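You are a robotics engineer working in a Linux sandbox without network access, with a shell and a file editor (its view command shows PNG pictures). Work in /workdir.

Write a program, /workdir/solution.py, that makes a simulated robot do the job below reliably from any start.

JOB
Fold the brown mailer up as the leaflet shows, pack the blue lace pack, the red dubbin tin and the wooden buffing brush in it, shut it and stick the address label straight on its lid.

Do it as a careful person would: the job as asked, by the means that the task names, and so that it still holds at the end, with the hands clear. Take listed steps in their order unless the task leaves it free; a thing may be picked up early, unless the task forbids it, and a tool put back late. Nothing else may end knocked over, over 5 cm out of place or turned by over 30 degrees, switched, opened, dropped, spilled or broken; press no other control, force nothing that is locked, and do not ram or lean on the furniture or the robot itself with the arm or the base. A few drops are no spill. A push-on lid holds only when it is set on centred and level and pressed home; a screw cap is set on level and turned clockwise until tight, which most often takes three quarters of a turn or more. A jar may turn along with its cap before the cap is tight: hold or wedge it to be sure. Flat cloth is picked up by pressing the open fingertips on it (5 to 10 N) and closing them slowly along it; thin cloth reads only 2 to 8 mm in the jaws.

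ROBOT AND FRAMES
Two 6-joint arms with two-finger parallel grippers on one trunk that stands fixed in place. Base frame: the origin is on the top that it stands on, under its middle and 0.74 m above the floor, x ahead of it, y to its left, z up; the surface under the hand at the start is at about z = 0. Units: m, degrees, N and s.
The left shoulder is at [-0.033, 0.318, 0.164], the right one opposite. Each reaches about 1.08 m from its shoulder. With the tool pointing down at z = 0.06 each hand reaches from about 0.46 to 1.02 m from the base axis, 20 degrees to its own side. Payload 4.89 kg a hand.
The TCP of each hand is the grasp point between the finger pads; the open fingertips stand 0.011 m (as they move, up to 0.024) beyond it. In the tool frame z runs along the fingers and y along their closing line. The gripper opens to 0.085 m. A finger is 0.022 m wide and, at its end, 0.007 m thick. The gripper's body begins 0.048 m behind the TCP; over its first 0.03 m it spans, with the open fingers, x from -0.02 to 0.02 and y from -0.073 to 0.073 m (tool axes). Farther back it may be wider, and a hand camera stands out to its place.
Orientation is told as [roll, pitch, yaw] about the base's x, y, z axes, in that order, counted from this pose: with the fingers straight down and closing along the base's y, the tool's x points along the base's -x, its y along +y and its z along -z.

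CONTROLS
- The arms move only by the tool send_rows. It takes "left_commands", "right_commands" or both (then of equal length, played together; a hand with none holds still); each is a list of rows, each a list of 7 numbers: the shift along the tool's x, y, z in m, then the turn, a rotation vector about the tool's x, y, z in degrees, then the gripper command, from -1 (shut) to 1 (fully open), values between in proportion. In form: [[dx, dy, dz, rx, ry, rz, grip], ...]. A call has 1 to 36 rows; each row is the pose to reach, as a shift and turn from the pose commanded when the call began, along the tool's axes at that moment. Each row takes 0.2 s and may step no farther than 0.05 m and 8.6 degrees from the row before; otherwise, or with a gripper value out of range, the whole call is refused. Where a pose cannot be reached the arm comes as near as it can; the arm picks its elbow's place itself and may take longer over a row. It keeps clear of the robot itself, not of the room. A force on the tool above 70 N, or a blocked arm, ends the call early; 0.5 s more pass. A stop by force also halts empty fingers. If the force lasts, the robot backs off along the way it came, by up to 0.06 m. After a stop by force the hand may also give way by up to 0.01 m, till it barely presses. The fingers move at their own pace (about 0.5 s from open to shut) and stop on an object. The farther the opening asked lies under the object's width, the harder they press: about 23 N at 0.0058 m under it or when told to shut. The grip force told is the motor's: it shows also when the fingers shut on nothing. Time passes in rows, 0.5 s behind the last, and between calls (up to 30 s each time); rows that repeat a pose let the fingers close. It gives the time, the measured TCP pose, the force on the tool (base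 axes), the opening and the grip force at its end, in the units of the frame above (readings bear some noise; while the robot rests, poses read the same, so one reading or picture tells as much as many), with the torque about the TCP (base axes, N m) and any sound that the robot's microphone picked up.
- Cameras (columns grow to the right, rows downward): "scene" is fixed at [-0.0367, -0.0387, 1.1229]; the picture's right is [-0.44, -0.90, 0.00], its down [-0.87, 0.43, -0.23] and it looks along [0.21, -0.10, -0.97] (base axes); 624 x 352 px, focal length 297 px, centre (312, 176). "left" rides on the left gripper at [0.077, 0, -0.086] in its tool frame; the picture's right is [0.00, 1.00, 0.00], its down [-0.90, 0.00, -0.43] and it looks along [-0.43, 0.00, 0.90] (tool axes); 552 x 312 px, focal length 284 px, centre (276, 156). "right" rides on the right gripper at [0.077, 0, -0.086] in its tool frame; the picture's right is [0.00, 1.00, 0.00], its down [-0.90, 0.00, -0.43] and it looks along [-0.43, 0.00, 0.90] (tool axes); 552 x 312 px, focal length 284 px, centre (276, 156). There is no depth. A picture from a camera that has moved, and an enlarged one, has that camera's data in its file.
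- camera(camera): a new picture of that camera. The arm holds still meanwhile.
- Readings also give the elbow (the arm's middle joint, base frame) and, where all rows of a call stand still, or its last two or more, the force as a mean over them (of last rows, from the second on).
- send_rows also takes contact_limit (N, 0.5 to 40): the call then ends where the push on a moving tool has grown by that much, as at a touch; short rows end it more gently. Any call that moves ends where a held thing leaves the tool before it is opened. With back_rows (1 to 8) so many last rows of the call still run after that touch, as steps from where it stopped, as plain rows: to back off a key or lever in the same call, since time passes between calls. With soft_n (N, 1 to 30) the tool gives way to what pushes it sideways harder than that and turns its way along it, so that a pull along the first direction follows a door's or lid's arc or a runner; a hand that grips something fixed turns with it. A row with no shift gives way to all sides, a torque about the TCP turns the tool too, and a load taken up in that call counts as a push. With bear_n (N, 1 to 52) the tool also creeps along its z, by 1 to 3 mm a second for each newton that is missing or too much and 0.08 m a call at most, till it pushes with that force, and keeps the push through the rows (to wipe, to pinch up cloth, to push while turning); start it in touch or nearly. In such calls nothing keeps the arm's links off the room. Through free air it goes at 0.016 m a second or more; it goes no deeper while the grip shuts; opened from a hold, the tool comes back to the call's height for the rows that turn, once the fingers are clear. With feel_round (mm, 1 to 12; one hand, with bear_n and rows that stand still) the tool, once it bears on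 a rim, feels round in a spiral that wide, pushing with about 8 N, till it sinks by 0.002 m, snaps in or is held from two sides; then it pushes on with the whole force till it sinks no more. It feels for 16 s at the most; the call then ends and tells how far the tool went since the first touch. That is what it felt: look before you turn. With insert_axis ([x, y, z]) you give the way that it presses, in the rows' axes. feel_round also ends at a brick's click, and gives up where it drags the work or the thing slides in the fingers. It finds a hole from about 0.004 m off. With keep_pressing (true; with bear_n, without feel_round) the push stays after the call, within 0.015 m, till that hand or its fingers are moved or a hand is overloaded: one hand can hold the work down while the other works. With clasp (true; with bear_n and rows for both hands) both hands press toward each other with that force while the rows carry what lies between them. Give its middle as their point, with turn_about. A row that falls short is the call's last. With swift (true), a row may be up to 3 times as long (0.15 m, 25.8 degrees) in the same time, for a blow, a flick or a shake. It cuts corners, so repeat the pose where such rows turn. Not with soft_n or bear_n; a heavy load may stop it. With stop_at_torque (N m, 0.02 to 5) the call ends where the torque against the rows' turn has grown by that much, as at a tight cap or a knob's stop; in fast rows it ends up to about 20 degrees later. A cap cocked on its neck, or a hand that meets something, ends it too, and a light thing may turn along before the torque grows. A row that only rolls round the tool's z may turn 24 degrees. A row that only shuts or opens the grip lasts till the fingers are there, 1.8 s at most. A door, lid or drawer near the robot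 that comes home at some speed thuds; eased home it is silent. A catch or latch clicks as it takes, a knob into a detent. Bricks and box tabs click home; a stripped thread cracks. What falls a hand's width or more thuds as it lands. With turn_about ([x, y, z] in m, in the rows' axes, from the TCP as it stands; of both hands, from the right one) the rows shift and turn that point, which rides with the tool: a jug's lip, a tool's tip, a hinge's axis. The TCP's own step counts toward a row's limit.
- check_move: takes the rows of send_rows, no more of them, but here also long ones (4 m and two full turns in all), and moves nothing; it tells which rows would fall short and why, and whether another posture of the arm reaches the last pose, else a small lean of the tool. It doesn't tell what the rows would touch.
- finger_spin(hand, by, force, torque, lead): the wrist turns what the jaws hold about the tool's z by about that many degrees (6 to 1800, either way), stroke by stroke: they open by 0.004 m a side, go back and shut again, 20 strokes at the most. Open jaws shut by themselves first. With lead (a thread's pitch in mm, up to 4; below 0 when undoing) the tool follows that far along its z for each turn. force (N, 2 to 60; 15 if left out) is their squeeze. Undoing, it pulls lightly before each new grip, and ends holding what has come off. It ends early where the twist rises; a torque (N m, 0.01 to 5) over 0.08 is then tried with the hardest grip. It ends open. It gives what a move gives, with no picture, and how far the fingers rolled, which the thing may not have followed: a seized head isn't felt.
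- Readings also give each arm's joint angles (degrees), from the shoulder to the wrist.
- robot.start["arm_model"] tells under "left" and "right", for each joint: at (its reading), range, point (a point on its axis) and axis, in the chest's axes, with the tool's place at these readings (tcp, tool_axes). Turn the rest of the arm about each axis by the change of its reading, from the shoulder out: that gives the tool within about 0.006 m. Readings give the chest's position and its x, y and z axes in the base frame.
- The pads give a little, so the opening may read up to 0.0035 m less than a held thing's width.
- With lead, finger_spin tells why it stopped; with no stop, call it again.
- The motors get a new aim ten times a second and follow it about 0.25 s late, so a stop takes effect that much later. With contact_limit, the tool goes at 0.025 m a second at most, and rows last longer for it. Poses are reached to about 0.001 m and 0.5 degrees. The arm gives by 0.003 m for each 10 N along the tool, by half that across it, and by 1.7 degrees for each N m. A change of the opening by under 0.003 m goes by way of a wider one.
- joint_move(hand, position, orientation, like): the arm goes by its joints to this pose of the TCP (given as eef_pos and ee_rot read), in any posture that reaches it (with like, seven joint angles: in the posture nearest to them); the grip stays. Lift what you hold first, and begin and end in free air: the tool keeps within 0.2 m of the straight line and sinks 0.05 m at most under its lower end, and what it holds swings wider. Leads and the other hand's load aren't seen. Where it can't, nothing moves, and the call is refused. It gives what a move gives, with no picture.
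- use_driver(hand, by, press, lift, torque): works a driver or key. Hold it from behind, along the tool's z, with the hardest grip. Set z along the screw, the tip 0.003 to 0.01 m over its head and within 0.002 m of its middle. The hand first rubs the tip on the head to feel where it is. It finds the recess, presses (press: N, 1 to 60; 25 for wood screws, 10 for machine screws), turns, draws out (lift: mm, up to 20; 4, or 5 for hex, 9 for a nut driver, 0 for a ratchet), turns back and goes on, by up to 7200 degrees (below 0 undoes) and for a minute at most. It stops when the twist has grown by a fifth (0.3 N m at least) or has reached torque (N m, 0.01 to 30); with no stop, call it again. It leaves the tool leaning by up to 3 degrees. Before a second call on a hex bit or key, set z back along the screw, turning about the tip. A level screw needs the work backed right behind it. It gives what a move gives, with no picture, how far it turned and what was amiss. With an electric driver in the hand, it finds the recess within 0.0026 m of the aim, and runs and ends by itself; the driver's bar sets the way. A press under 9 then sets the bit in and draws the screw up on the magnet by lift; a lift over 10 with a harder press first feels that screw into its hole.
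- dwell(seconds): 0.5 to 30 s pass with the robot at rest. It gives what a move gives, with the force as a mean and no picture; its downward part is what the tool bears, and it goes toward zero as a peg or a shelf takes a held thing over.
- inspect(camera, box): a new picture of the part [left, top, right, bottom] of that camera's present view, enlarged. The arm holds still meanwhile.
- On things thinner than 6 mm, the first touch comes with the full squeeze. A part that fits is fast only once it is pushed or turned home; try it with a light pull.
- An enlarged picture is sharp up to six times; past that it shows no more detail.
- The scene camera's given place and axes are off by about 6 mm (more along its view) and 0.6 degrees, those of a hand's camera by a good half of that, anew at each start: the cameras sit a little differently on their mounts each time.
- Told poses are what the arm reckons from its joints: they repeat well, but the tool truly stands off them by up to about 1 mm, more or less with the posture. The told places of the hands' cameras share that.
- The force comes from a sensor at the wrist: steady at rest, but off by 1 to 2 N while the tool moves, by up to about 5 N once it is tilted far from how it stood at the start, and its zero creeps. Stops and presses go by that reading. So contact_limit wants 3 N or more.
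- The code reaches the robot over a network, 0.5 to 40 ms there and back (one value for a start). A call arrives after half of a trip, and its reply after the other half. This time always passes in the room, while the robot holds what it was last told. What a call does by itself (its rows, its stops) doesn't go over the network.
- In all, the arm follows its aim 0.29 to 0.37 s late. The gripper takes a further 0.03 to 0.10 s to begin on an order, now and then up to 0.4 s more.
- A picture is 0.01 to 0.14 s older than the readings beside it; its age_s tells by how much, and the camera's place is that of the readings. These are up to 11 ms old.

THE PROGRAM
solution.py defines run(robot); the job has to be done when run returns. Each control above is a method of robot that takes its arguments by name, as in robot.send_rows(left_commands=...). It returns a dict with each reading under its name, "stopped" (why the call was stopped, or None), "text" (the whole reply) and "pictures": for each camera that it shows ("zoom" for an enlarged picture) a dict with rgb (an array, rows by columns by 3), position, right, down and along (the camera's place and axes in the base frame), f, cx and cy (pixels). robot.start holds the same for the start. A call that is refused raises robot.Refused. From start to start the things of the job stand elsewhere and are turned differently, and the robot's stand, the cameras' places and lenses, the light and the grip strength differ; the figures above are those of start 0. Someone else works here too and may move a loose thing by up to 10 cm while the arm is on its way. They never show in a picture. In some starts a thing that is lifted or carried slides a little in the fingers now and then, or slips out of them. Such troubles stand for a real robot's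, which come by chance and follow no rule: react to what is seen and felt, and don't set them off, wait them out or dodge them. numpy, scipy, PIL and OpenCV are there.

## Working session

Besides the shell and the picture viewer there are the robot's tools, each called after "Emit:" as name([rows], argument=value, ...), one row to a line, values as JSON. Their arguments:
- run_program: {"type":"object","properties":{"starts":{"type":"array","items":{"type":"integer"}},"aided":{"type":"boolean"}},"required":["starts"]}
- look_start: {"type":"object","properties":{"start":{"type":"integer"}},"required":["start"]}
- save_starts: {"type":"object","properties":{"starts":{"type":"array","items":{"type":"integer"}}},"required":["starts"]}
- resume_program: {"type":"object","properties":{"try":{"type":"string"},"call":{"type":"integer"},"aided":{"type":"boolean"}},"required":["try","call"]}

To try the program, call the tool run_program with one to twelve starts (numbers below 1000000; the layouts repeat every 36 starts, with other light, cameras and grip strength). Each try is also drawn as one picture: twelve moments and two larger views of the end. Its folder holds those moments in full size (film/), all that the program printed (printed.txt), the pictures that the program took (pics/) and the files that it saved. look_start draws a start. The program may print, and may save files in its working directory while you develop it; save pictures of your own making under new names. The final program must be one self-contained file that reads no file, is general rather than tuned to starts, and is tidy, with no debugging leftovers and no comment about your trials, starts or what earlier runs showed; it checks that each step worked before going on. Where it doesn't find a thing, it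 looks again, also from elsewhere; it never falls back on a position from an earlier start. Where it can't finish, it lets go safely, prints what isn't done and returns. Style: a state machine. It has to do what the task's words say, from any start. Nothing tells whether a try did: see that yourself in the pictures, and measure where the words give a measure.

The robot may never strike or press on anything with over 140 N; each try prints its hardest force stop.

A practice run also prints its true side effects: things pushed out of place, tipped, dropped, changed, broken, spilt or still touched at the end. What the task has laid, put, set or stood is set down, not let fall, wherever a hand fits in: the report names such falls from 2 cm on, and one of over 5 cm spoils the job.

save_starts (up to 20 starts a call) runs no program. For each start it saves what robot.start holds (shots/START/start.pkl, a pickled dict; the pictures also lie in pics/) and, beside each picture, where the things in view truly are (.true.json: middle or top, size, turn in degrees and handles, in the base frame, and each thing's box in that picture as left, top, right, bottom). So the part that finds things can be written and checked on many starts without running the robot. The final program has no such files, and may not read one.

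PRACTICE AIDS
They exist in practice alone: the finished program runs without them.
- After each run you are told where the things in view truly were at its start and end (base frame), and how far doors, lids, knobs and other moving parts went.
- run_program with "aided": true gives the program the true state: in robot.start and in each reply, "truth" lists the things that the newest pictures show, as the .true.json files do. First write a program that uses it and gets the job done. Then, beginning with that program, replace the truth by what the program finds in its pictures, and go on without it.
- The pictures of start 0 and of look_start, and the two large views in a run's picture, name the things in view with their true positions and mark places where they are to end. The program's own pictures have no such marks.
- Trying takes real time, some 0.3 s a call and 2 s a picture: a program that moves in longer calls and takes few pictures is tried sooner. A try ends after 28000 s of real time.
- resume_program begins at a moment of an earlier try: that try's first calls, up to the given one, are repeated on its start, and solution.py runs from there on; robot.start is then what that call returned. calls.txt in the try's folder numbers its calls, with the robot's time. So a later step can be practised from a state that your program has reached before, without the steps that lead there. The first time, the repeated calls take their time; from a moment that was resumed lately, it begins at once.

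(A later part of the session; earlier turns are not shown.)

```bash
cd /workdir; cat src/e_rig.py
```

```text
# --------------------------------------------------------------------------
# Moving the hands
# --------------------------------------------------------------------------

GIVE = 0.3  # mm that the arm yields for each newton along the tool


def command(start, T, gap):
    return [float(value) for value in (*(inv(start) @ T)[:3, 3] / 1000, *turn_between(start, T), 2 * gap / OPEN - 1)]


def is_slight(shortfall):
    short = re.search(r"short by ([\d.]+) m and ([\d.]+)", shortfall)
    return bool(short) and float(short[1]) < 0.011 and float(short[2]) < 5


class Rig:
    """The robot, moved through keys (pose, finger gap) in the base frame."""

    def __init__(self, robot, room):
        self.robot, self.room, self.reading = robot, room, robot.start
        self.aim = {hand: self.at(hand) for hand in HANDS}
        self.gap = {hand: min(self.opening(hand), OPEN) for hand in HANDS}
        self.loads = {}  # hand: (balls in the tool's frame, their radius) for what it carries
        self.heard = ""

    def at(self, hand):
        axes = Rotation.from_euler("xyz", self.reading[f"{hand}_ee_rot"], degrees=True).as_matrix() @ DOWN
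        return pose(1000 * np.array(self.reading[f"{hand}_eef_pos"]), axes)

    def opening(self, hand):
        return 1000 * self.reading[f"{hand}_finger_gap"]

    def force(self, hand):
        return np.array(self.reading[f"{hand}_contact_force"])

    def angles(self, hand):
        return joints(hand, self.aim[hand], 12)

    def balls(self, hand):
        return arm_shape(hand, self.angles(hand), self.gap[hand])[1]

    def send(self, rows, **options):
        """Plays rows {hand: keys}. Returns whether an asked-for touch ended them."""
        while any(rows.values()):
            count = min(np.argmax([norm(turn_between(self.aim[hand], T)) > 165 for T, _ in keys[:36]] + [True])
                        for hand, keys in rows.items())
            commands = {f"{hand}_commands": self.commands(hand, keys[:count]) for hand, keys in rows.items()}
            self.reading = self.robot.send_rows(**commands, **options)
            self.heard += self.reading.get("heard", "")
            stopped = self.reading["stopped"] or next(
                (text for name, text in self.reading.items() if "out of reach" in name), None)
            if stopped:
                return self.go_on(stopped, rows, count, options)
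            rows = {hand: keys[count:] for hand, keys in rows.items()}
        return False

    def go_on(self, stopped, rows, count, options):
        """Deals with a call that ended early. Card that springs off the fingers ends one, and
        so does a row that falls a little short: after these the rows go on."""
        idle = {hand: [(self.aim[hand], self.gap[hand])] for hand in HANDS if hand not in rows}
        self.aim.update({hand: self.at(hand) for hand in (HANDS if self.reading["stopped"] else rows)})
        if "as was asked" in stopped:
            return True
        sprung = "left the tool" in stopped
        if sprung and any(hand in self.loads for hand in rows):
            raise Trouble("what the hand held has slipped out")
        if not sprung and not is_slight(stopped):
            raise (Cramped if "short by" in stopped else Trouble)(f"the arm stopped: {stopped}")
        if any(norm(keys[0][0][:3, 3] - self.aim[hand][:3, 3]) > 2 for hand, keys in idle.items()):
            self.move(idle, 60)
        done = int(re.search(r"\d+|$", stopped)[0] or count) - sprung
        rest = {hand: keys[done:] for hand, keys in rows.items()}
        self.gap.update({hand: keys[0][1] for hand, keys in rest.items() if keys})
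        return self.move(rest, 245, **options)

    def commands(self, hand, keys):
        start, rows = self.aim[hand], []
        for T, gap in keys:
            if abs(gap - self.gap[hand]) > 3.2 or gap == 0:
                self.gap[hand] = gap
            rows.append(command(start, T, self.gap[hand]))
            self.aim[hand] = T
        return rows

    def rehearse(self, hand, keys):
        """Asks the robot whether it would take a hand through these keys."""
        keys = thinned(keys)
        rows = [command(self.aim[hand], *keys[k]) for k in np.linspace(0, len(keys) - 1, min(len(keys), 36), dtype=int)]
        for name, text in self.robot.check_move(**{f"{hand}_commands": rows}).items():
            if "fall short" in name and not is_slight(text):
                raise Cramped(f"the arm would stop: {text}")

    def move(self, ways, speed=100.0, settle=0, **options):
        """Moves the hands together through their keys {hand: keys}, at up to speed mm/s."""
        rows = {hand: [(self.aim[hand], self.gap[hand])] for hand in ways}
        for keys in zip(*ways.values()):
            pairs = [(rows[hand][-1], end) for hand, end in zip(ways, keys)]
            need = max(max(norm(B[:3, 3] - A[:3, 3]) / (0.2 * speed), norm(turn_between(A, B)) / 8.2)
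                       for (A, _), (B, _) in pairs)
            count = max(1, int(np.ceil(need - 1e-6)))
            for hand, ((A, a), (B, b)) in zip(ways, pairs):
                rows[hand] += [(blend(A, B, u), a + u * (b - a)) for u in np.arange(1, count + 1) / count]
        return self.send({hand: keys[1:] + keys[-1:] * settle for hand, keys in rows.items()}, **options)

    def nudge(self, hand, shift, speed=30.0, **options):
        return self.move({hand: [(shifted(self.aim[hand], shift), self.gap[hand])]}, speed, **options)

    def fingers(self, hand, gap):
        self.move({hand: [(self.aim[hand], gap)]}, settle=1)

    def dwell(self, seconds):
        self.reading = self.robot.dwell(seconds=seconds)

    def routes(self, moves, berth):
        """The routes for moves (hand, joint angles, gap) made one after the other, or None."""
        boxes = self.room.card()
        arms = {hand: (self.angles(hand), self.gap[hand]) for hand in HANDS}
        legs = []
        for hand, q, gap in moves:
            other = arm_shape(OTHER[hand], *arms[OTHER[hand]])[1]
            if arms_gap(arm_shape(hand, q, gap)[1], other) < -5:
                return None
            legs.append((hand, arms[hand][0], q, max(gap, arms[hand][1]), other))
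            arms[hand] = q, gap
        routes = []
        for hand, start, end, gap, other in legs:
            load = self.loads.get(hand)
            routes.append(find_route(lambda q: self.room.travel_gap(hand, q, gap, other, boxes, load), start, end, berth))
            if routes[-1] is None:
                return None
        return routes

    def follow(self, hand, route, gap):
        poses = arm_shape(hand, route, gap)[0]
        kept = [0]
        for k in range(1, len(poses) - 1):
            A, B = poses[kept[-1]], poses[k + 1]
            if norm(B[:3, 3] - A[:3, 3]) > 96 or norm(turn_between(A, B)) > 16.4 or \
                    np.abs(route[k + 1] - route[kept[-1]])[:5].max() > 14:
                kept.append(k)
        if np.ptp(route, axis=0).max() > 0.01 or gap != self.gap[hand]:
            self.move({hand: [(poses[k], gap) for k in kept[1:] + [-1]]}, 240)

    def rests(self, hand, balls):
        """Postures in which an arm keeps clear of the other one's balls, the nearest first."""
        now = self.angles(hand)
        postures = np.vstack([now, RESTS + now * (0, 0, 0, 0, 0, 1)])
        boxes = self.room.card()
        clear = self.room.travel_gap(hand, postures[:, None], self.gap[hand], balls, boxes).min(1)
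        clear[0] = clear[0] if self.aim[hand][2, 3] > 300 else -np.inf
        cost = cramp(clear, 0) + np.abs(postures - now).max(1)
        return [(hand, postures[k], self.gap[hand]) for k in np.argsort(cost) if np.isfinite(cost[k])]

    def travel(self, strokes, alone=False):
        if not self.try_travel(strokes, alone):
            raise Cramped("the arms find no clear way")

    def try_travel(self, strokes, alone=False):
        """Takes hands through free air to the first of their keys {hand: keys}.
        Unless one is to move alone, a hand without keys gets out of their way."""
        goals = {hand: (hand, joints(hand, keys[0][0], 4), keys[0][1]) for hand, keys in strokes.items()}
        if np.isnan([q for _, q, _ in goals.values()]).any():
            return False
        orders = list(itertools.permutations(goals.values())) if alone or len(goals) == 2 else []
        for hand in () if alone else goals:
            last = [goals[OTHER[hand]]] if len(goals) == 2 else []
            for rest in self.rests(OTHER[hand], key_balls(hand, strokes[hand]))[:4]:
                orders.append([rest, goals[hand], *last])
                orders += [[aside, rest, goals[hand], *last] for aside in self.rests(hand, arm_shape(*rest)[1][None])[:1]]
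        for berth, moves in itertools.product((22, 11, 5), orders):
            routes = self.routes(moves, berth)
            if routes:
                for (hand, _, gap), route in zip(moves, routes):
                    self.follow(hand, route, gap)
                return True
        return False

    def press(self, hand, on, force):
        """Presses the fingertips down with about this force on what is expected at the key `on`."""
        free = self.force(hand)[2]
        self.move({hand: [(shifted(on[0], -GIVE * force * Z), on[1])]}, 30, settle=1)
        for _ in range(3):
            missing = force - (self.force(hand)[2] - free)
            if abs(missing) < 1.5 + 0.15 * force:
                return
            self.nudge(hand, -GIVE * missing * Z, settle=1)
        raise Trouble("the fingers do not bear where they should")

    def feel(self, hand, on):
        """How much higher than at the key `on` the fingertips meet what is under them."""
        self.press(hand, on, 5)
        return self.at(hand)[2, 3] - on[0][2, 3]

    def back_off(self, hand, wider):
        """Opens a hand that may be touching something, and draws it back and up as far as there is room."""
        def clearance(T, boxes):
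            gap = self.room.travel_gap(hand, joints(hand, T, 2), self.gap[hand], self.balls(OTHER[hand]), boxes)
            return np.nan_to_num(gap, nan=-np.inf)

        self.aim[hand] = self.at(hand)
        if clearance(self.aim[hand], self.room.card()) < 8:
            self.fingers(hand, min(self.opening(hand) + wider, OPEN))
        for _ in range(6):
            here, back = self.aim[hand], -self.aim[hand][:3, 2]
            ways = [shifted(here, shift) for shift in (30 * back + 4 * Z, 20 * back + 20 * Z, 30 * Z)]
            ways = [T for T in ways if clearance(T, []) > min(clearance(here, []), 0) - 2]
            if ways and clearance(here, self.room.card()) < 8:
                self.move({hand: [(ways[0], self.gap[hand])]}, 60)
```

```bash
cd /workdir; cat src/h_job.py
```

```text
# --------------------------------------------------------------------------
# The job, as a state machine
# --------------------------------------------------------------------------

TRIES = 6  # setbacks in a row after which the job is given up
SPRING = {"lid": 10, "outer wall": 12, "ear": 40, "wall": 25, "wing": 25}  # by how much a crease may stay open
TASKS = {"left inner wall": "fold up the left side", "right inner wall": "fold up the right side",
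         **{name: f"pack the {name}" for name in GOODS},
         "lid": "shut the mailer", "label": "stick the label on", "smoothing": "press the label down"}


class Job:
    """Each state is a method that returns the next one:

    survey -> plan -> (drag -> plan) -> one of the steps -> verify -> plan ... -> finish

    A Trouble in any of them leads to recover, which frees the hands and goes back to survey,
    verify or plan, or on to finish where it has come too often."""

    def __init__(self, robot):
        self.robot, self.room = robot, Room()
        self.rig = Rig(robot, self.room)
        self.eyes = Eyes(self.rig, self.room)
        self.itinerary, self.way, self.haul = [], None, None
        self.surveyed, self.hauls_made, self.setbacks, self.label_spot = False, 0, 0, None
        self.steps = {"front wall": self.front_wall, "lift lid": self.lift_lid, "back wall": self.back_wall,
                      "side": self.side, "pack": self.pick, "wing": self.wing, "shut": self.shut,
                      "label": self.peel, "smooth": self.smooth}

    def run(self):
        state = self.survey
        while state:
            try:
                state = state()
            except (Trouble, self.robot.Refused) as trouble:
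                print(f"{state.__name__}: {trouble}")
                self.setbacks += TRIES if isinstance(trouble, Lost) else 1
                self.room.tight += 4 * isinstance(trouble, Cramped)
                state = self.recover if self.setbacks < 3 * TRIES else self.finish

    # ---- Parts that the states share

    def placed(self, keys):
        return [(self.room.mailer @ T, gap) for T, gap in keys]

    def play(self, hand, keys, speed=80.0, **options):
        return self.rig.move({hand: self.placed(keys)}, speed, **options)

    def arrive(self, strokes, alone=False):
        self.rig.travel({hand: self.placed(stroke.keys()) for hand, stroke in strokes.items()}, alone)

    def take_hold(self, hand, stroke, force=25.0):
        self.play(hand, stroke.legs["come"])
        if "on" in stroke.legs:
            self.rig.press(hand, self.placed(stroke.legs["on"])[0], force)
        if "shut" in stroke.legs:
            self.rig.fingers(hand, 0)

    def let_go(self, hand, stroke):
        if "shut" in stroke.legs:
            self.rig.fingers(hand, stroke.legs["leave"][0][1])
        self.play(hand, stroke.legs["leave"], 150)

    def begin(self, job="hold", force=25.0):
        """Both hands come to the mailer and the helper takes hold. Returns the working hand and its legs."""
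        way = self.way
        self.arrive({way.helper: way.helps[job], way.hand: way.work})
        self.eyes.check_mailer()
        self.take_hold(way.helper, way.helps[job], force)
        self.eyes.check_mailer(**{"front wall": 90} if "shut" in way.helps[job].legs else {})
        self.rig.rehearse(way.hand, self.placed(way.work.keys(way.step.helps[job][1])))
        way.begun = True
        return way.hand, way.legs

    def deliver(self):
        """Takes what the hand holds to the mailer, also where that has been moved meanwhile."""
        way, room = self.way, self.room
        for _ in range(3):
            self.arrive({way.hand: way.work})
            before = spot_of(room.mailer)
            self.eyes.find_mailer()
            if spot_distance(spot_of(room.mailer), before) < 12:
                return
            refit = rate_step(room, [way.step.only(way.work)], room.mailer[None], 0)[1][0]
            if refit is None:
                break
            way.helps = refit.helps
        raise Moved("the mailer has moved")

    def end(self, job="hold"):
        self.let_go(self.way.helper, self.way.helps[job])
        return self.verify

    # ---- The states

    def survey(self):
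        self.eyes.survey()
        self.surveyed = True
        return self.plan

    def plan(self):
        room = self.room
        stage = next((steps for steps in (folding_steps, packing_steps, closing_steps) if steps(room, room.folds)), None)
        if stage is None:
            return self.finish
        expected = spot_of(room.mailer)
        self.eyes.find_mailer()
        if not self.itinerary or spot_distance(spot_of(room.mailer), expected) > 25:
            found = plan_ahead(room, stage, room.folds, 300) or plan_ahead(room, stage, room.folds, np.inf)
            self.itinerary = found[1] if found else [(None, None)]
        result, aim = self.itinerary[0]
        steps = [step for step in stage(room, room.folds) if result in (None, step.result)]
        self.haul, self.way = plan_step(room, steps, 900 if self.hauls_made else 400, aim)
        if self.haul:
            return self.drag
        self.hauls_made = 0
        return self.steps[self.way.step.name]

    def drag(self):
        rig, (hand, stroke, frames) = self.rig, self.haul
        self.hauls_made += 1
        if self.hauls_made > 16:
            raise Trouble("the mailer does not come to where there is room")
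        over, gap = stroke.keys()[0]
        rig.travel({hand: [(frame @ over, gap) for frame in frames]})
        self.eyes.check_mailer()
        if "push" in stroke.legs:
            self.play(hand, stroke.legs["come"])
            on, held = self.placed(stroke.legs["on"])[0], stroke.legs["push"][0][0]
            level = 0.0 if self.room.folds else rig.feel(hand, on) + 1
            poses = [shifted(T, level * Z) for T in (on[0], *(frames @ held))]
        elif stroke.only_presses():
            self.take_hold(hand, stroke, 16)
            places = apply(frames, stroke.bears[0])
            poses = shifted(rig.aim[hand], (places[1:] - places[0]) / CREEP)
        else:
            self.take_hold(hand, stroke)
            poses = frames[1:] @ inv(self.room.mailer) @ rig.aim[hand]
        rig.move({hand: [(T, 0.0 if "shut" in stroke.legs else gap) for T in poses]}, 85)
        self.room.mailer, self.haul = frames[-1], None
        self.let_go(hand, stroke)
        return self.plan

    def front_wall(self):
        rig, (hand, legs) = self.rig, self.begin(force=30)
        self.play(hand, legs["come"])
        level = rig.feel(hand, self.placed(legs["on"])[0]) * Z
        for name, speed in (("aside", 70), ("lift", 12), ("fold", 50), ("leave", 100)):
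            rig.move({hand: [(shifted(T, level), gap) for T, gap in self.placed(legs[name])]}, speed)
            if name == "fold":
                rig.dwell(4)
        return self.end()

    def lift_lid(self):
        (hand, legs), helper, helps = self.begin("tip"), self.way.helper, self.way.helps
        self.play(helper, helps["tip"].legs["tip"], 30)
        self.play(hand, legs["come"] + legs["rest"])
        self.play(helper, helps["tip"].legs["shut"], 30)
        self.let_go(helper, helps["tip"])
        self.arrive({helper: helps["floor"]}, alone=True)
        self.take_hold(helper, helps["floor"])
        self.play(hand, legs["lift"], 125)
        self.rig.dwell(2)
        self.play(hand, legs["leave"], 150)
        return self.end("floor")

    def back_wall(self):
        hand, legs = self.begin()
        self.play(hand, legs["come"] + legs["fold"], 120)
        self.rig.dwell(4)
        self.play(hand, legs["leave"], 150)
        return self.end()

    def side(self):
        (hand, legs), helper, hold = self.begin(), self.way.helper, self.way.helps["hold"]
        self.play(hand, legs["come"] + legs.get("ears", []), 125)
        if "roll" not in legs:
            self.play(hand, legs["leave"], 150)
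            return self.end()
        self.play(hand, legs["stand"] + legs["beside"], 130)
        self.play(helper, hold.legs["tip"], 30)
        self.play(hand, legs["under"], 125)
        self.play(helper, hold.legs["shut"], 30)
        self.play(hand, legs["lift"], 125)
        self.play(hand, legs["roll"], 40, settle=2)
        self.play(hand, legs["sink"], 40)
        self.latch(hand, legs["leave"])
        return self.end()

    def latch(self, hand, leave):
        """The fingers bring the tabs over their slots, and the palm presses them home."""
        rig = self.rig
        rig.heard = ""
        astride = self.placed(leave)[0][0]
        for gap in (8.0, 7.0, 6.0):
            rig.fingers(hand, gap)
            rig.nudge(hand, -22 * Z, 20, settle=6)
            rig.move({hand: [(rig.at(hand), gap)]})
            rig.fingers(hand, 14)
            rig.move({hand: [(astride, 14)]})
            if "click" in rig.heard:
                break
        rig.fingers(hand, 35)
        self.play(hand, leave, 150)
        if "click" not in rig.heard:
            raise Trouble("the tabs did not click")

    def pick(self):
        rig, room, way = self.rig, self.room, self.way
        hand, (name,) = way.hand, way.step.result
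        fetch, (width, length, height) = way.work.fetch.changed(inv(room.frames[name])), GOODS[name]
        for _ in range(2):
            rig.travel({hand: fetch.changed(room.frames[name]).keys() + self.placed(way.work.keys())})
            if self.eyes.find_thing(name, 2.5) > 20:
                raise Moved(f"the {name} has moved")
        way.taken = fetch.changed(room.frames[name]).legs
        rig.move({hand: way.taken["come"]}, 80)
        way.begun = True
        rig.fingers(hand, 0)
        if not 12 < rig.opening(hand) < width + 8:
            raise Trouble(f"the fingers did not shut on the {name}")
        middles = [(0, y, height / 2) for y in np.linspace(-1, 1, 3) * (length - width) / 2]
        rig.loads[hand] = apply(inv(goods_grip(name)), middles), 28
        del room.blocks[name]
        rig.move({hand: way.taken["leave"]}, 80)
        return self.stow

    def stow(self):
        rig, way = self.rig, self.way
        hand, legs, (name,) = way.hand, way.legs, way.step.result
        self.deliver()
        if rig.opening(hand) < 12:
            raise Trouble(f"the {name} has slipped out")
        self.play(hand, legs["come"], 70)
        self.play(hand, legs["down"], 25, contact_limit=8)
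        del rig.loads[hand]
        self.room.frames[name] = self.room.mailer @ pose((*PACKED_AT[name], CARD))
        rig.fingers(hand, legs["leave"][0][1])
        self.play(hand, legs["leave"][1:], 80)
        return self.verify

    def wing(self):
        hand, legs = self.begin()
        self.play(hand, legs["fold"], 70)
        self.rig.dwell(4)
        self.play(hand, legs["leave"], 100)
        return self.end()

    def shut(self):
        rig, (hand, legs) = self.rig, self.begin()
        self.play(hand, legs["take"], 120)
        rig.fingers(hand, 0)
        self.play(hand, legs["crease"], 40)
        rig.dwell(2)
        self.play(hand, legs["ease"], 60)
        rig.fingers(hand, 30)
        for name, speed in (("over", 120), ("guide", 45), ("close", 40)):
            self.play(hand, legs[name], speed)
        rig.dwell(4)
        self.play(hand, legs["leave"], 100)
        return self.end()

    def peel(self):
        rig, room, way = self.rig, self.room, self.way
        hand, fetch = way.hand, way.work.fetch.changed(inv(room.frames["label"]))
        self.eyes.look_at(apply(room.frames["feeder"], FIGURES["feeder"].marks), 220, [hand])
        if self.eyes.find_thing("feeder", 1.8) > 12:
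            raise Moved("the feeder has moved")
        peel = fetch.changed(room.frames["label"])
        rig.travel({hand: peel.keys() + self.placed(way.work.keys())})
        self.eyes.check_feeder(hand)
        rig.rehearse(hand, peel.keys())
        rig.move({hand: peel.legs["come"]}, 60)
        rig.fingers(hand, 0)
        rig.move({hand: peel.legs["peel"]}, 30)
        rig.move({hand: peel.legs["leave"]}, 80)
        way.begun, way.taken = True, peel.legs
        rig.loads[hand] = apply(inv(fetch.legs["come"][-1][0]), dots((-25, 25), (-22, 22), -10)), 38
        return self.stick

    def stick(self):
        way = self.way
        self.deliver()
        del self.rig.loads[way.hand]
        self.play(way.hand, way.legs["come"] + way.legs["lay"], 45, settle=2)
        if self.rig.try_travel({way.helper: self.placed(way.helps["hold"].keys())}, alone=True):
            self.take_hold(way.helper, way.helps["hold"], 15)
        self.play(way.hand, way.legs["free"], 15)
        self.play(way.hand, way.legs["leave"], 25)
        self.rig.back_off(way.helper, 0)
        return self.verify

    def smooth(self):
        rig, hand, legs = self.rig, self.way.hand, self.way.legs
        self.arrive({hand: self.way.work})
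        self.eyes.check_mailer()
        for T, gap in self.placed(legs["dabs"]):
            rig.move({hand: [(shifted(T, 14 * Z), gap)]}, 60, settle=2)
            rig.press(hand, (T, gap), 12)
            rig.move({hand: [(shifted(T, 14 * Z), gap)]})
        self.play(hand, legs["leave"])
        return self.verify

    def verify(self):
        room, step, self.way = self.room, self.way.step, None
        if step.name == "pack":
            worked = self.eyes.sees_packed(*step.result)
        elif step.name in ("label", "smooth"):
            self.label_spot = self.eyes.find_stuck_label()
            worked = self.label_spot is not None
        else:
            self.eyes.measure_folds(step.result)
            worked = all(room.angles[name] > angle - spring for name, angle in step.result.items()
                         for kind, spring in SPRING.items() if name.endswith(kind))
        if not worked:
            raise Trouble(f"the step '{step.name}' did not work")
        room.folds.update(step.result)
        for name in step.result:
            room.blocks.pop(name, None)
        self.itinerary, self.setbacks, room.tight = self.itinerary[1:], 0, TIGHT
        return self.plan

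    def recover(self):
        way, self.itinerary, self.hauls_made = self.way, [], 0
        if self.rig.loads:
            self.put_back(way)
        for hand in (way.hand, way.helper) if way else HANDS:
            self.rig.back_off(hand, 16)
        if self.setbacks >= TRIES:
            return self.finish
        return self.verify if way and way.begun else self.plan if self.surveyed else self.survey

    def put_back(self, way):
        """What the hand still holds is set down where it was taken, or else straight below."""
        rig, hand, (name,) = self.rig, way.hand, way.step.result
        holds = name == "label" or rig.opening(hand) > 12
        if holds:
            rig.try_travel({hand: way.taken["leave"]})
        del rig.loads[hand]
        if name in GOODS:
            self.room.put(name, spot_of(rig.aim[hand] @ inv(goods_grip(name))))
        if holds:
            rig.nudge(hand, (way.taken["come"][-1][0][2, 3] - rig.aim[hand][2, 3]) * Z, contact_limit=6)

    def finish(self):
        undone = [task for flag, task in TASKS.items() if flag not in self.room.folds]
        if self.label_spot and abs(self.label_spot[2]) > 5:
            undone.append(f"set the label straight (it is {abs(self.label_spot[2]):.0f} degrees off)")
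        print("Not done: " + "; ".join(undone) if undone else "The parcel is packed, shut and labelled.")


def run(robot):
    Job(robot).run()
```

```bash
cd /workdir; cat src/g_eyes.py; cat dev/fake.py dev/aid.py dev/build.sh
```

```text
# --------------------------------------------------------------------------
# Looking
# --------------------------------------------------------------------------

MAST_BALLS = np.vstack([apply(MAST[2].frame, np.linspace(-500, 500, 41)[:, None] * Z),
                        [(0, 0, 25), (-55, 0, 90), (0, 0, 90), (55, 0, 90)]])
MAST_RADII = np.array([24] * 41 + [54, 44, 38, 38])
BESIDE_LENS = np.array([place.get("x", 0) <= 0 for _, place in ARM])
ROUND_A_FOOT = ((120, 200), (400, 250), (330, 680), (50, 800), (-200, 280))


def patch(x, y, radius):
    return np.array([(x, y, 0) + radius * share * heading(way) for way in range(0, 360, 45) for share in (0.4, 1)])


class Looker:
    """Takes pictures, and takes a hand's camera to where it sees a place."""

    def __init__(self, rig, room):
        self.rig, self.room, pictures = rig, room, rig.reading["pictures"]
        self.lenses = {name: Lens(name, picture) for name, picture in pictures.items()}
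        self.mounts = {name: inv(self.carrier(name)) @ camera_pose(picture) for name, picture in pictures.items()}
        self.moment, self.newest = rig.reading, {name: self.view_of(name, pictures[name]) for name in pictures}

    def carrier(self, camera):
        return self.rig.at(camera) if camera in HANDS else np.eye(4)

    def obstacles(self, camera, **arms):
        """The robot's balls and their radii, as they stand in a camera's way."""
        arms = {**{hand: self.rig.balls(hand) for hand in HANDS}, **arms}
        kept = {hand: BESIDE_LENS | (hand != camera) for hand in HANDS}
        return (np.vstack([MAST_BALLS] + [arms[hand][kept[hand]] for hand in HANDS]),
                np.concatenate([MAST_RADII] + [ARM_RADII[kept[hand]] for hand in HANDS]))

    def view_of(self, camera, picture):
        return View(self.lenses[camera], picture, *self.obstacles(camera))

    def view(self, camera):
        """What a camera sees now."""
        if self.moment is not self.rig.reading:
            self.moment, self.newest = self.rig.reading, {}
        if camera not in self.newest:
            self.newest[camera] = self.view_of(camera, self.rig.robot.camera(camera=camera)["pictures"][camera])
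        return self.newest[camera]

    def share_seen(self, camera, carrier, points, **arms):
        eye = carrier @ self.mounts[camera]
        framed = self.lenses[camera].frames(apply(inv(eye), points))
        return np.mean(framed & ~hidden(eye[:3, 3], points, *self.obstacles(camera, **arms)))

    def views_of(self, points, cameras=("scene", *HANDS)):
        """Views by the cameras that see some of the points from where they are."""
        return [self.view(camera) for camera in cameras if self.share_seen(camera, self.carrier(camera), points) > 0.08]

    def look_at(self, points, distance, hands=HANDS, unlike=(), past=()):
        """Takes a free hand's camera to a clear view of the points that is unlike the given views
        and goes past the blocks `past`. Returns a list with that view, or an empty one."""
        rig, middle, options = self.rig, points.mean(0), []
        aims = list(itertools.product(range(0, 360, 20), (-25, -12, 0, 15), (1, 0.8, 1.25)))
        for hand in (hand for hand in hands if hand not in rig.loads):
            poses = np.array([tool((0, 0, 0), camera, lean, camera) for camera, lean, _ in aims])
            eyes = poses @ self.mounts[hand]
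            poses = shifted(poses, middle - eyes[:, :3, 3] - distance * np.array(aims)[:, 2:] * eyes[:, :3, 2])
            q = joints(hand, poses)
            reached = np.flatnonzero(np.isfinite(q).all(1))
            for k in reached[self.room.travel_gap(hand, q[reached], OPEN, FAR_OFF, self.room.card()) > 20]:
                balls, eye, (_, lean, share) = arm_shape(hand, q[k], OPEN)[1], poses[k] @ self.mounts[hand], aims[k]
                cost = 2 * abs(lean + 15) + 300 * abs(share - 1) + np.abs(q[k] - rig.angles(hand)).max() / 2
                cost += 150 * (arms_gap(balls, rig.balls(OTHER[hand])) < TIGHT)
                cost -= 600 * self.share_seen(hand, poses[k], points, **{hand: balls})
                cost += 600 * np.mean(box_distance(past, np.linspace(points, eye[:3, 3], 20)[2:]).min(0) < 8)
                cost += sum(5 * max(80 - norm(turn_between(eye, view.told)), 0) for view in unlike)
                options.append((cost, hand, poses[k]))
        for _, hand, T in sorted(options, key=lambda option: option[0])[:12:3]:
            if any(rig.try_travel({hand: [(T, OPEN)]}, alone) for alone in (True, False)):
                return [self.view(hand)]
        return []


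def best_match(figure, views, low, high, guess, spread):
    """The best fit of a figure anywhere between two corners, or None."""
    fits = [(Fit(figure, views, [*spot, *guess[3:]], spread), score)
            for spot, score in (locate(figure, views, low, high) if views else []) if score > 0.25]
    fits = [(fit.share + score, fit) for fit, score in fits if fit.share > figure.least_share]
    return max(fits, key=lambda pair: pair[0])[1] if fits else None


class Eyes(Looker):
    """Keeps what is known of the room up to date."""

    def survey(self):
        """Looks all round the robot, with the hands high and only over what has been seen to be table."""
        room, views = self.room, list(self.newest.values())
        balls, radii = self.obstacles("scene")
        low = balls[:, 2] < CEILING
        taken = np.vstack([balls[low, :2] + s * (radii[low, None] + 12) for s in (1, -1)])
        room.headroom = 280.0
        self.find_bounds(views, taken)
        looks = [(hand, x, s * y) for hand, s in zip(HANDS, (1, -1)) for x, y in ROUND_A_FOOT]
        for look in 2 * looks:
            if look in looks and inside(room.table, np.array(look[1:])) > -330:
                for view in self.look_at(patch(*look[1:], 150), 520, look[:1]):
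                    views.append(view)
                    looks.remove(look)
                    self.find_bounds(views, taken)
        views.append(self.view("scene"))
        self.find_bounds(views, taken)
        spots = {name: self.discover(name, figure, views) for name, figure in FIGURES.items()}
        for name, spot in spots.items():
            room.put(name, spot)
        room.headroom = 0.0
        self.find_bounds(views, taken)
        self.calibrate(views)
        self.find_bounds(views, taken)
        close = [view for view in views if view.lens.name in HANDS]
        for name, spot in spots.items():
            if name != "mailer":
                room.put(name, Fit(FIGURES[name], close, spot, ROUGH).state)
        known = [face for name, spot in spots.items() for face in FIGURES[name].faces(spot)]
        room.blocks.update(clutter(close, room.table, known + [box.corners() for box in room.blocks.values()]))

    def find_bounds(self, views, taken):
        """The arms may use the space over the table, that which they took at first,
        and that on the side which the leaflet faces, where one stands to read it."""
        room = self.room
        for lens in self.lenses.values():
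            lens.balance([view for view in views if view.lens is lens])
        room.table = table_extent([view for view in views if view.lens.balanced])
        free = np.vstack([taken, room.table + (0 if room.headroom else [[-25], [25]])])
        leaflet = best_match(FIGURES["leaflet"], views, *room.table, np.zeros(3), ROUGH)
        if leaflet:
            free = np.vstack([free, 1000 * np.round(heading(leaflet.state[2] - 90)[:2])])
        room.walls = np.array([free.min(0), free.max(0)])

    def discover(self, name, figure, views):
        """A thing's spot, from the views so far or else from new ones."""
        fit = best_match(figure, views, *self.room.table, np.zeros(3), ROUGH)
        fit = fit or best_match(figure, [view for view in views if view.lens.name in HANDS], *self.room.table,
                                np.zeros(3), ROUGH)
        return (fit or self.find(name, figure, locate(figure, views, *self.room.table)[0][0], ROUGH, 10)).state

    def calibrate(self, survey):
        """Learns how the cameras sit on their mounts, from views of the flat blank."""
        room, figure, lenses = self.room, FIGURES["mailer"], list(self.lenses.values())
        for _ in range(3):
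            views = []
            for hand, distance in itertools.product(HANDS, (380, 260, 320)):
                own = [view for view in views if view.lens.name == hand]
                views += self.look_at(apply(room.mailer, patch(0, 60, 170)), distance, [hand], own)
            views.append(self.view("scene"))
            fit = self.find("mailer", figure, spot_of(room.mailer), ROUGH, 10)
            stayed = spot_distance(fit.state, spot_of(room.mailer)) < 15
            room.put("mailer", fit.state)
            if stayed:
                break
            survey = []
        for reaches in ((25, 16, 10), (8, 6, 4, 3)):
            fit = Fit(figure, survey + views, fit.state, ROUGH, reaches, lenses)
            for lens in lenses:
                own = [view.lens is lens for view in survey + views]
                lens.wobble = 0.7 if (fit.counts * fit.shares)[own].sum() > 100 else lens.wobble
        room.put("mailer", fit.state)

    def find(self, name, figure, guess, spread, precision, past=()):
        """Fits a figure near a guess to within `precision`. Where the cameras don't show it well enough from
        where they are, a hand goes to look: there, from other sides, and then all over the table."""
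        state, distance = np.array(guess, float), 190 + 0.7 * norm(figure.marks - figure.marks.mean(0)).max()
        (x0, y0), (x1, y1) = self.room.table
        elsewhere = dots(np.linspace(x0 + 150, x1 - 150, 3), np.arange(y0 + 150, y1, 340), 0)
        elsewhere = sorted(elsewhere, key=lambda place: -norm(place[:2] - state[:2]))
        views, looked, misses = self.views_of(apply(lying(*state[:3]), figure.marks)), [], 0
        while True:
            fit = Fit(figure, views, state, spread) if views else None
            if not (fit and fit.is_sure()):
                fit = best_match(figure, views, state[:2] - 250, state[:2] + 250, state, spread) if looked else None
            if fit and (fit.doubt() < precision or len(looked) > 2):
                return fit
            state, misses = fit.state if fit else state, misses + (fit is None)
            if fit or misses < 4:
                new = self.look_at(apply(lying(*state[:3]), figure.marks), distance + 150 * (misses > 1 and not fit),
                                   unlike=looked, past=past)
                if fit and not new:
                    return fit
                views, looked = (views if fit else looked[-1:]) + new, looked + new
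            elif elsewhere:
                state[:2] = elsewhere.pop()[:2]
                views = looked = self.look_at(patch(*state[:2], 150), 500, past=past)
            else:
                raise Lost(f"the {name} is nowhere to be seen")

    def find_thing(self, name, precision):
        """Finds the feeder, the board or one of the goods again. Returns how far it has moved."""
        room, before = self.room, spot_of(self.room.frames[name])
        for _ in range(2):
            level = room.frames[name][2, 3]
            figure = goods_figure(name, level) if name in GOODS else FIGURES[name]
            spot = self.find(name, figure, spot_of(room.frames[name]), ROUGH, precision, room.card()).state
            room.put(name, (*spot[:2], before[2] + wrap(spot[2] - before[2], figure.period)))
            if room.frames[name][2, 3] == level:
                break
        return spot_distance(spot_of(room.frames[name]), before)

    def sees_packed(self, name):
        """Whether one of the goods lies in the mailer. Its walls may hide a part of it."""
        room, figure, place = self.room, goods_figure(name, CARD), spot_of(self.room.frames[name])
        marks = apply(lying(*place), figure.marks)
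        for look in (lambda: self.views_of(marks, HANDS), lambda: self.look_at(marks, 260, past=room.card())):
            views = look() if room.level_at(place) == CARD else []
            for spot, score in locate(figure, views, place[:2] - 25, place[:2] + 25)[:1] if views else []:
                if score > 0.3 and room.level_at(spot) == CARD:
                    return True
        self.find_thing(name, 5)
        return room.frames[name][2, 3] == CARD

    def mailer_guess(self, folds, angles):
        """The mailer's figure, its state as last seen and how far that may be off."""
        figure = MailerFigure(angles, folds)
        return (figure, np.array([*spot_of(self.room.mailer), *(angles.get(name, 0) for name in figure.loose)]),
                np.array([8, 8, 3, *figure.loose.values()]))

    def adopt(self, fit):
        self.room.put("mailer", fit.state)
        self.room.angles = fit.figure.angles_at(fit.state)

    def find_mailer(self, precision=2.2):
        self.adopt(self.find("mailer", *self.mailer_guess(self.room.folds, self.room.angles), precision))

    def check_mailer(self, **held):
        """Makes sure, without moving, that the mailer is where it was, if with some creases held at other angles."""
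        figure, guess, spread = self.mailer_guess(self.room.folds, {**self.room.angles, **held})
        marks = apply(self.room.mailer, figure.marks)
        for cameras in (HANDS, ("scene", *HANDS)):
            views = self.views_of(marks, cameras)
            fit = Fit(figure, views, guess, spread / 4, (12, 8, 5, 3)) if views else None
            if fit and fit.is_sure() and fit.doubt() < 2.2:
                break
        if fit and fit.counts.sum() > 25:
            if fit.share < 0.45 or spot_distance(fit.state[:3], guess[:3]) > 9:
                raise Moved("the mailer has moved")
            self.room.put("mailer", fit.state)

    def measure_folds(self, result):
        """Finds how far the creases have gone toward a step's result."""
        room, fits = self.room, []
        change = {name: angle for name, angle in result.items() if name in PANELS}
        guesses = [self.mailer_guess({**room.folds, **change}, {**room.angles, **change})]
        for share in (0.5, 0):
            partly = {name: share * angle + (1 - share) * room.angles.get(name, 0) for name, angle in change.items()}
            guesses.append(self.mailer_guess(room.folds, {**room.angles, **partly}))
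        telling = np.vstack([apply(room.mailer @ panel_poses(figure.angles)[name], PANELS[name][2])
                             for figure, _, _ in guesses for name in change])
        views, looked = self.views_of(apply(room.mailer, guesses[0][0].marks)), []
        for attempt in range(3):
            if attempt:
                looked += self.look_at(telling, 360, unlike=looked)
            if views + looked:
                fits = [Fit(figure, views + looked, guess, spread) for figure, guess, spread in guesses]
                if fits[0].is_sure() and fits[0].lead_over(fits[2]) > 250 and fits[0].lead_over(fits[1]) > -250:
                    break
        if not fits:
            raise Trouble("no camera gets a view of the mailer")
        self.adopt(max(fits, key=lambda fit: fit.lead_over(fits[0]) + 250 * (fit is fits[0])))

    def check_feeder(self, hand):
        """Makes sure, from beside it, that the feeder is where it was."""
        spot = spot_of(self.room.frames["feeder"])
        fit = Fit(FEEDER_BODY, [self.view(hand)], spot, (2, 2, 1), (10, 6, 4))
        if fit.counts.sum() > 20 and fit.share < 0.2:
            raise Moved("the feeder has moved")

    def find_stuck_label(self):
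        """The label's spot on the lid, in the mailer's frame, or None."""
        place, views = self.room.mailer @ pose((*LABEL_AT[:2], 0)), []
        for _ in range(2):
            views += self.look_at(apply(place, STUCK_LABEL.blanks), 260, unlike=views)
            fit = best_match(STUCK_LABEL, views, place[:2, 3] - 70, place[:2, 3] + 70, np.zeros(3), ROUGH)
            if fit:
                self.find_mailer()
                x, y, yaw = spot_of(inv(self.room.mailer) @ lying(*fit.state))
                return x, y, wrap(yaw, 180)
        return None
"""Kinematic stand-in.  fake.py [-v] layouts : -v renders pictures and uses the real Eyes."""
import sys,pickle,time,traceback
import lib
from lib import *
from layouts import layout
def world_of(n):
    T,(table,walls)=layout(n); TRUE.clear(); TRUE.update(T); w=Room(); w.table,w.walls=table,walls; fill_room(w); return w
class Fake:
    Refused=ValueError
    def __init__(s,n): s.start=pickle.load(open('/workdir/shots/%d/start.pkl'%n,'rb')); s.t=0; s.w=world_of(n); s.pics=0; s.mount=None
    def check_move(s,**k): return {}
    def draw(s,p,T):
        s.pics+=1; w=s.w; im=np.zeros(p['rgb'].shape,np.uint8); im[:]=(150,145,125); I=inv(T)
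        def poly(P,c):
            L=apply(I,along_outline(np.array(P,float),8)); L=L[L[:,2]>12]
            if len(L)>2: cv2.fillPoly(im,[np.int32(16*(p['f']*L[:,:2]/L[:,2:]+(p['cx']-.5,p['cy']-.5)))],c,shift=4)
        (x0,y0),(x1,y1)=w.table; poly([(x0,y0,0),(x1,y0,0),(x1,y1,0),(x0,y1,0)],(190,190,190))
        S=lambda n:spot_of(w.frames[n]); A=[]
        for f in FIGURES['board'].faces(S('board')): poly(f,(180,155,112))
        lf=w.frames['leaflet']@LEAFLET_FACE
        A.append([(FIGURES['leaflet'].faces(S('leaflet'))[0],(215,213,202))]+[(apply(lf@pose((x,y,0)),slab(oblong(55,50),0,0)[0]),(170,140,105)) for x in range(-162,163,81) for y in (65,195)])
        A.append([(f,(80,83,88)) for f in FEEDER_BODY.faces(S('feeder'))]+[(FIGURES['feeder'].faces(S('feeder'))[0],(235,236,238))]*('label' not in w.folds))
        M=[(f,(182,157,120)) for f in (lambda g:g.faces([*spot_of(w.mailer),*[w.folds.get(k,0) for k in g.loose]]))(MailerFigure(w.folds,w.folds))]
        for n,c in zip(GOODS,((40,70,140),(140,50,48),(180,135,88))):
            F=[(f,c) for f in goods_figure(n,w.frames[n][2,3]).faces(S(n))]
            if n not in w.folds: A.append(F)
            elif 'lid' not in w.folds: M+=F
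        if 'label' in w.folds: M.append((STUCK_LABEL.faces(spot_of(w.mailer@pose(LABEL_AT)))[0],(235,236,238)))
        for k,G in sorted(enumerate([M]+A),key=lambda a:-1e9 if a[0]==0 and not w.folds else -norm(a[1][0][0].mean(0)-T[:3,3])):
            for f,c in G: poly(f,c)
        return dict(p,rgb=im,position=T[:3,3]/1000,right=T[:3,0],down=T[:3,1],along=T[:3,2])
    def camera(s,camera): return dict(pictures={camera:s.draw(s.start['pictures'][camera],s.eyes.carrier(camera)@s.eyes.mounts[camera])})
class FRig(Rig):
    def at(s,h): return s.aim[h] if hasattr(s,'aim') else Rig.at(s,h)
    def send(s,rows,**o):
        s.robot.t+=0.5+0.2*max(map(len,rows.values())); s.reading=dict(s.reading)
        for h,k in rows.items():
            if k: s.aim[h],s.gap[h]=k[-1]
    def opening(s,h): return max(s.gap[h],34) if hasattr(s,'gap') else 85
    def travel(s,*a,**k): s.last=a; Rig.travel(s,*a,**k)
    def dwell(s,t): s.robot.t+=t
    heard=property(lambda s:'click',lambda s,v:0)
    def press(s,h,on,f): s.move({h:[on]})
class FEyes:
    def __init__(s,rig,room): s.room,s.w=room,rig.robot.w
    def survey(s): s.room.table,s.room.walls=s.w.table,s.w.walls; fill_room(s.room)
    find_mailer=check_mailer=find_thing=look_at=check_feeder=lambda *a,**k:0
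    sees_packed=lambda *a:True
    find_stuck_label=lambda s:(0,0,0)
    def measure_folds(s,r): s.room.angles.update(r)
VISION='-v' in sys.argv
lib.Rig=FRig
if not VISION: lib.Eyes=FEyes
def one(n):
    R=Fake(n); w=R.w
    if VISION: R.start['pictures']={c:R.draw(p,camera_pose(p)) for c,p in R.start['pictures'].items()}
    j=Job(R); R.eyes=j.eyes; out='%d:'%n; t0=time.process_time(); state=j.survey
    while state and state!=j.finish:
        name=state.__name__; haul=j.haul
        if name=='drag': out+=' %s%s%s'%(j.haul[0][0],'@' if 'push' in j.haul[1].legs else '_' if 'on' in j.haul[1].legs else '>',str(spot_of(j.haul[2][-1]).round().astype(int).tolist()).replace(' ','')[1:-1])
        if state in j.steps.values(): out+=' %s%s%.0f'%(name[:2].upper(),j.way.hand[0],rate_step(j.room,[j.way.step],j.room.mailer[None],0)[0][0])
        if name=='verify':
            w.folds.update(j.way.step.result)
            for g in set(GOODS)&set(j.way.step.result): w.frames[g]=w.mailer@pose((*PACKED_AT[g],CARD))
        if j.itinerary and j.itinerary[0][0] is None: out+='?'
        try: state=state()
        except Exception as e:
            out+=' FAIL %s %s'%(e,'/'.join('%s'%f.name for f in traceback.extract_tb(e.__traceback__)[1:6]))
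            if not isinstance(e,Trouble): out+=traceback.format_exc()[-600:]
            pickle.dump((j.room,j.rig.aim,j.rig.gap,getattr(j.rig,'last',None),j.rig.loads),open('/tmp/fail%d.pkl'%n,'wb')); break
        if name=='drag': w.mailer=haul[2][-1]
        if name=='survey' and VISION: out+=' survey t%.0f p%d c%.0f %s %s'%(R.t,R.pics,time.process_time()-t0,(j.room.table-w.table).ravel(),[k for k in j.room.blocks if 'clut' in k])
    return out+' sim %.0f cpu %.0f'%(R.t,time.process_time()-t0)+(' pics %d'%R.pics)*VISION
if __name__=='__main__':
    from multiprocessing import Pool
    for o in Pool(2).imap(one,[int(a) for a in sys.argv[1:] if a[0]!='-'] or range(36)): print(o,flush=True)


# ---- development only
import time
np.set_printoptions(precision=1, suppress=True, linewidth=200)
TRUE = {}
SHORT = lambda n: ''.join(w[0] for w in n.split())


class Spy:
    """Passes calls on, and keeps the truth."""
    def __init__(self, robot):
        self.robot, self.start, self.Refused, self.calls, self.log = robot, robot.start, robot.Refused, 0, None
        self.note(robot.start)

    def note(self, r):
        self.fresh = {t['name'].replace('brown mailer ', ''): t for t in (r.get('truth') or [])}
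        TRUE.update(self.fresh)
        return r

    def __getattr__(self, name):
        def call(**kw):
            r = self.note(getattr(self.robot, name)(**kw)); self.calls += 1
            if self.log and name == 'send_rows': self.log(r, [h for h in HANDS if h + '_commands' in kw])
            return r
        return call


def true_pose(name, z=0):
    t = TRUE[name]
    return lying(t['centre'][0] * 1000, t['centre'][1] * 1000, t['yaw'], z)


def true_spot(n):
    if n == 'mailer': return spot_of(true_pose('brown mailer'))
    if n == 'leaflet': return spot_of(true_pose('mailer leaflet') @ pose((0, -96, 0)))
    if n == 'feeder': return spot_of(true_pose('label feeder') @ pose((0, -36.3, 0)))
    if n == 'board': return spot_of(true_pose('goods board'))
    if NAMES[n] in TRUE: return spot_of(true_pose(NAMES[n]) @ lying(0, 0, 90))
    return spot_of(true_pose('goods board') @ lying(0, 90 * (list(NAMES).index(n) - 1), 90))


def fill_room(room):
    for n in FIGURES: room.put(n, true_spot(n))


NAMES = {'lace pack': 'blue lace pack', 'dubbin tin': 'red dubbin tin', 'buffing brush': 'wooden buffing brush'}


def watch(job, spy):
    last = {}
    def log(r, hands, tag=''):
        old, job.rig.reading = job.rig.reading, r
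        M = job.room.mailer
        import sys
        f = sys._getframe(); names = []
        while f: names.append(f.f_code.co_name); f = f.f_back
        if 'travel' in names: hands = []
        s = ' STOP' if r['stopped'] else ''
        if len(hands) == 1 and norm(job.rig.force(OTHER[hands[0]]) - last.get('F', 0)) > 4:
            last['F'] = job.rig.force(OTHER[hands[0]]); s += ' oF%s' % str((last['F'] @ M[:3, :3]).round().astype(int).tolist()).replace(' ', '')
        for h in hands:
            tip = apply(inv(M) @ job.rig.at(h), (0, 0, finger_length(job.rig.opening(h))))
            s += ' %s%s F%s g%.0f' % (h[0], str(tip.round().astype(int).tolist()).replace(' ', ''), str((job.rig.force(h) @ M[:3, :3]).round().astype(int).tolist()).replace(' ', ''), job.rig.opening(h))
        for n, t in sorted(spy.fresh.items()):
            if 'now' in t and abs(t['now'] - last.get(n, 0)) > 1.5:
                s += ' %s=%.0f' % (SHORT(n), t['now']); last[n] = t['now']
        if 'brown mailer' in spy.fresh:
            e = np.append(spot_of(inv(M) @ true_pose('brown mailer')), TRUE['brown mailer']['tilt'])
            if np.abs(e - last.get('M', 0)).max() > 1.2: s += ' dM%s' % str(e.round().astype(int).tolist()).replace(' ', ''); last['M'] = e
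        if 0: s += ' Z ' + ' '.join('%s%.0f' % (SHORT(n), 1000 * t['centre'][2]) for n, t in spy.fresh.items() if n in PANELS and 'ear' not in n)
        for k in r:
            if 'sound' in k or 'hear' in k: s += ' SOUND %s %s' % (k, r[k])
        if s: print('#%d t%.0f%s' % (spy.calls, r['clock'], s))
        job.rig.reading = old
    spy.log = log


def keywise(rig, below=61):
    """Plays slow moves key by key, so that each is logged."""
    move = rig.move
    def each(ways, speed=100.0, **kw):
        if speed >= below or not rig.keywise: return move(ways, speed, **kw)
        for keys in zip(*ways.values()):
            if move({h: [k] for h, k in zip(ways, keys)}, speed, **kw): return True
    rig.move, rig.keywise = each, True
#!/bin/bash
# build.sh            -> clean solution.py ; build.sh - < test.py -> with dev aids and the test's run()
cd /workdir; cat src/*.py dev/aid.py > dev/lib.py
if [ $# -eq 0 ]; then cat src/*.py > solution.py; else cat dev/lib.py "$@" > solution.py; fi
```

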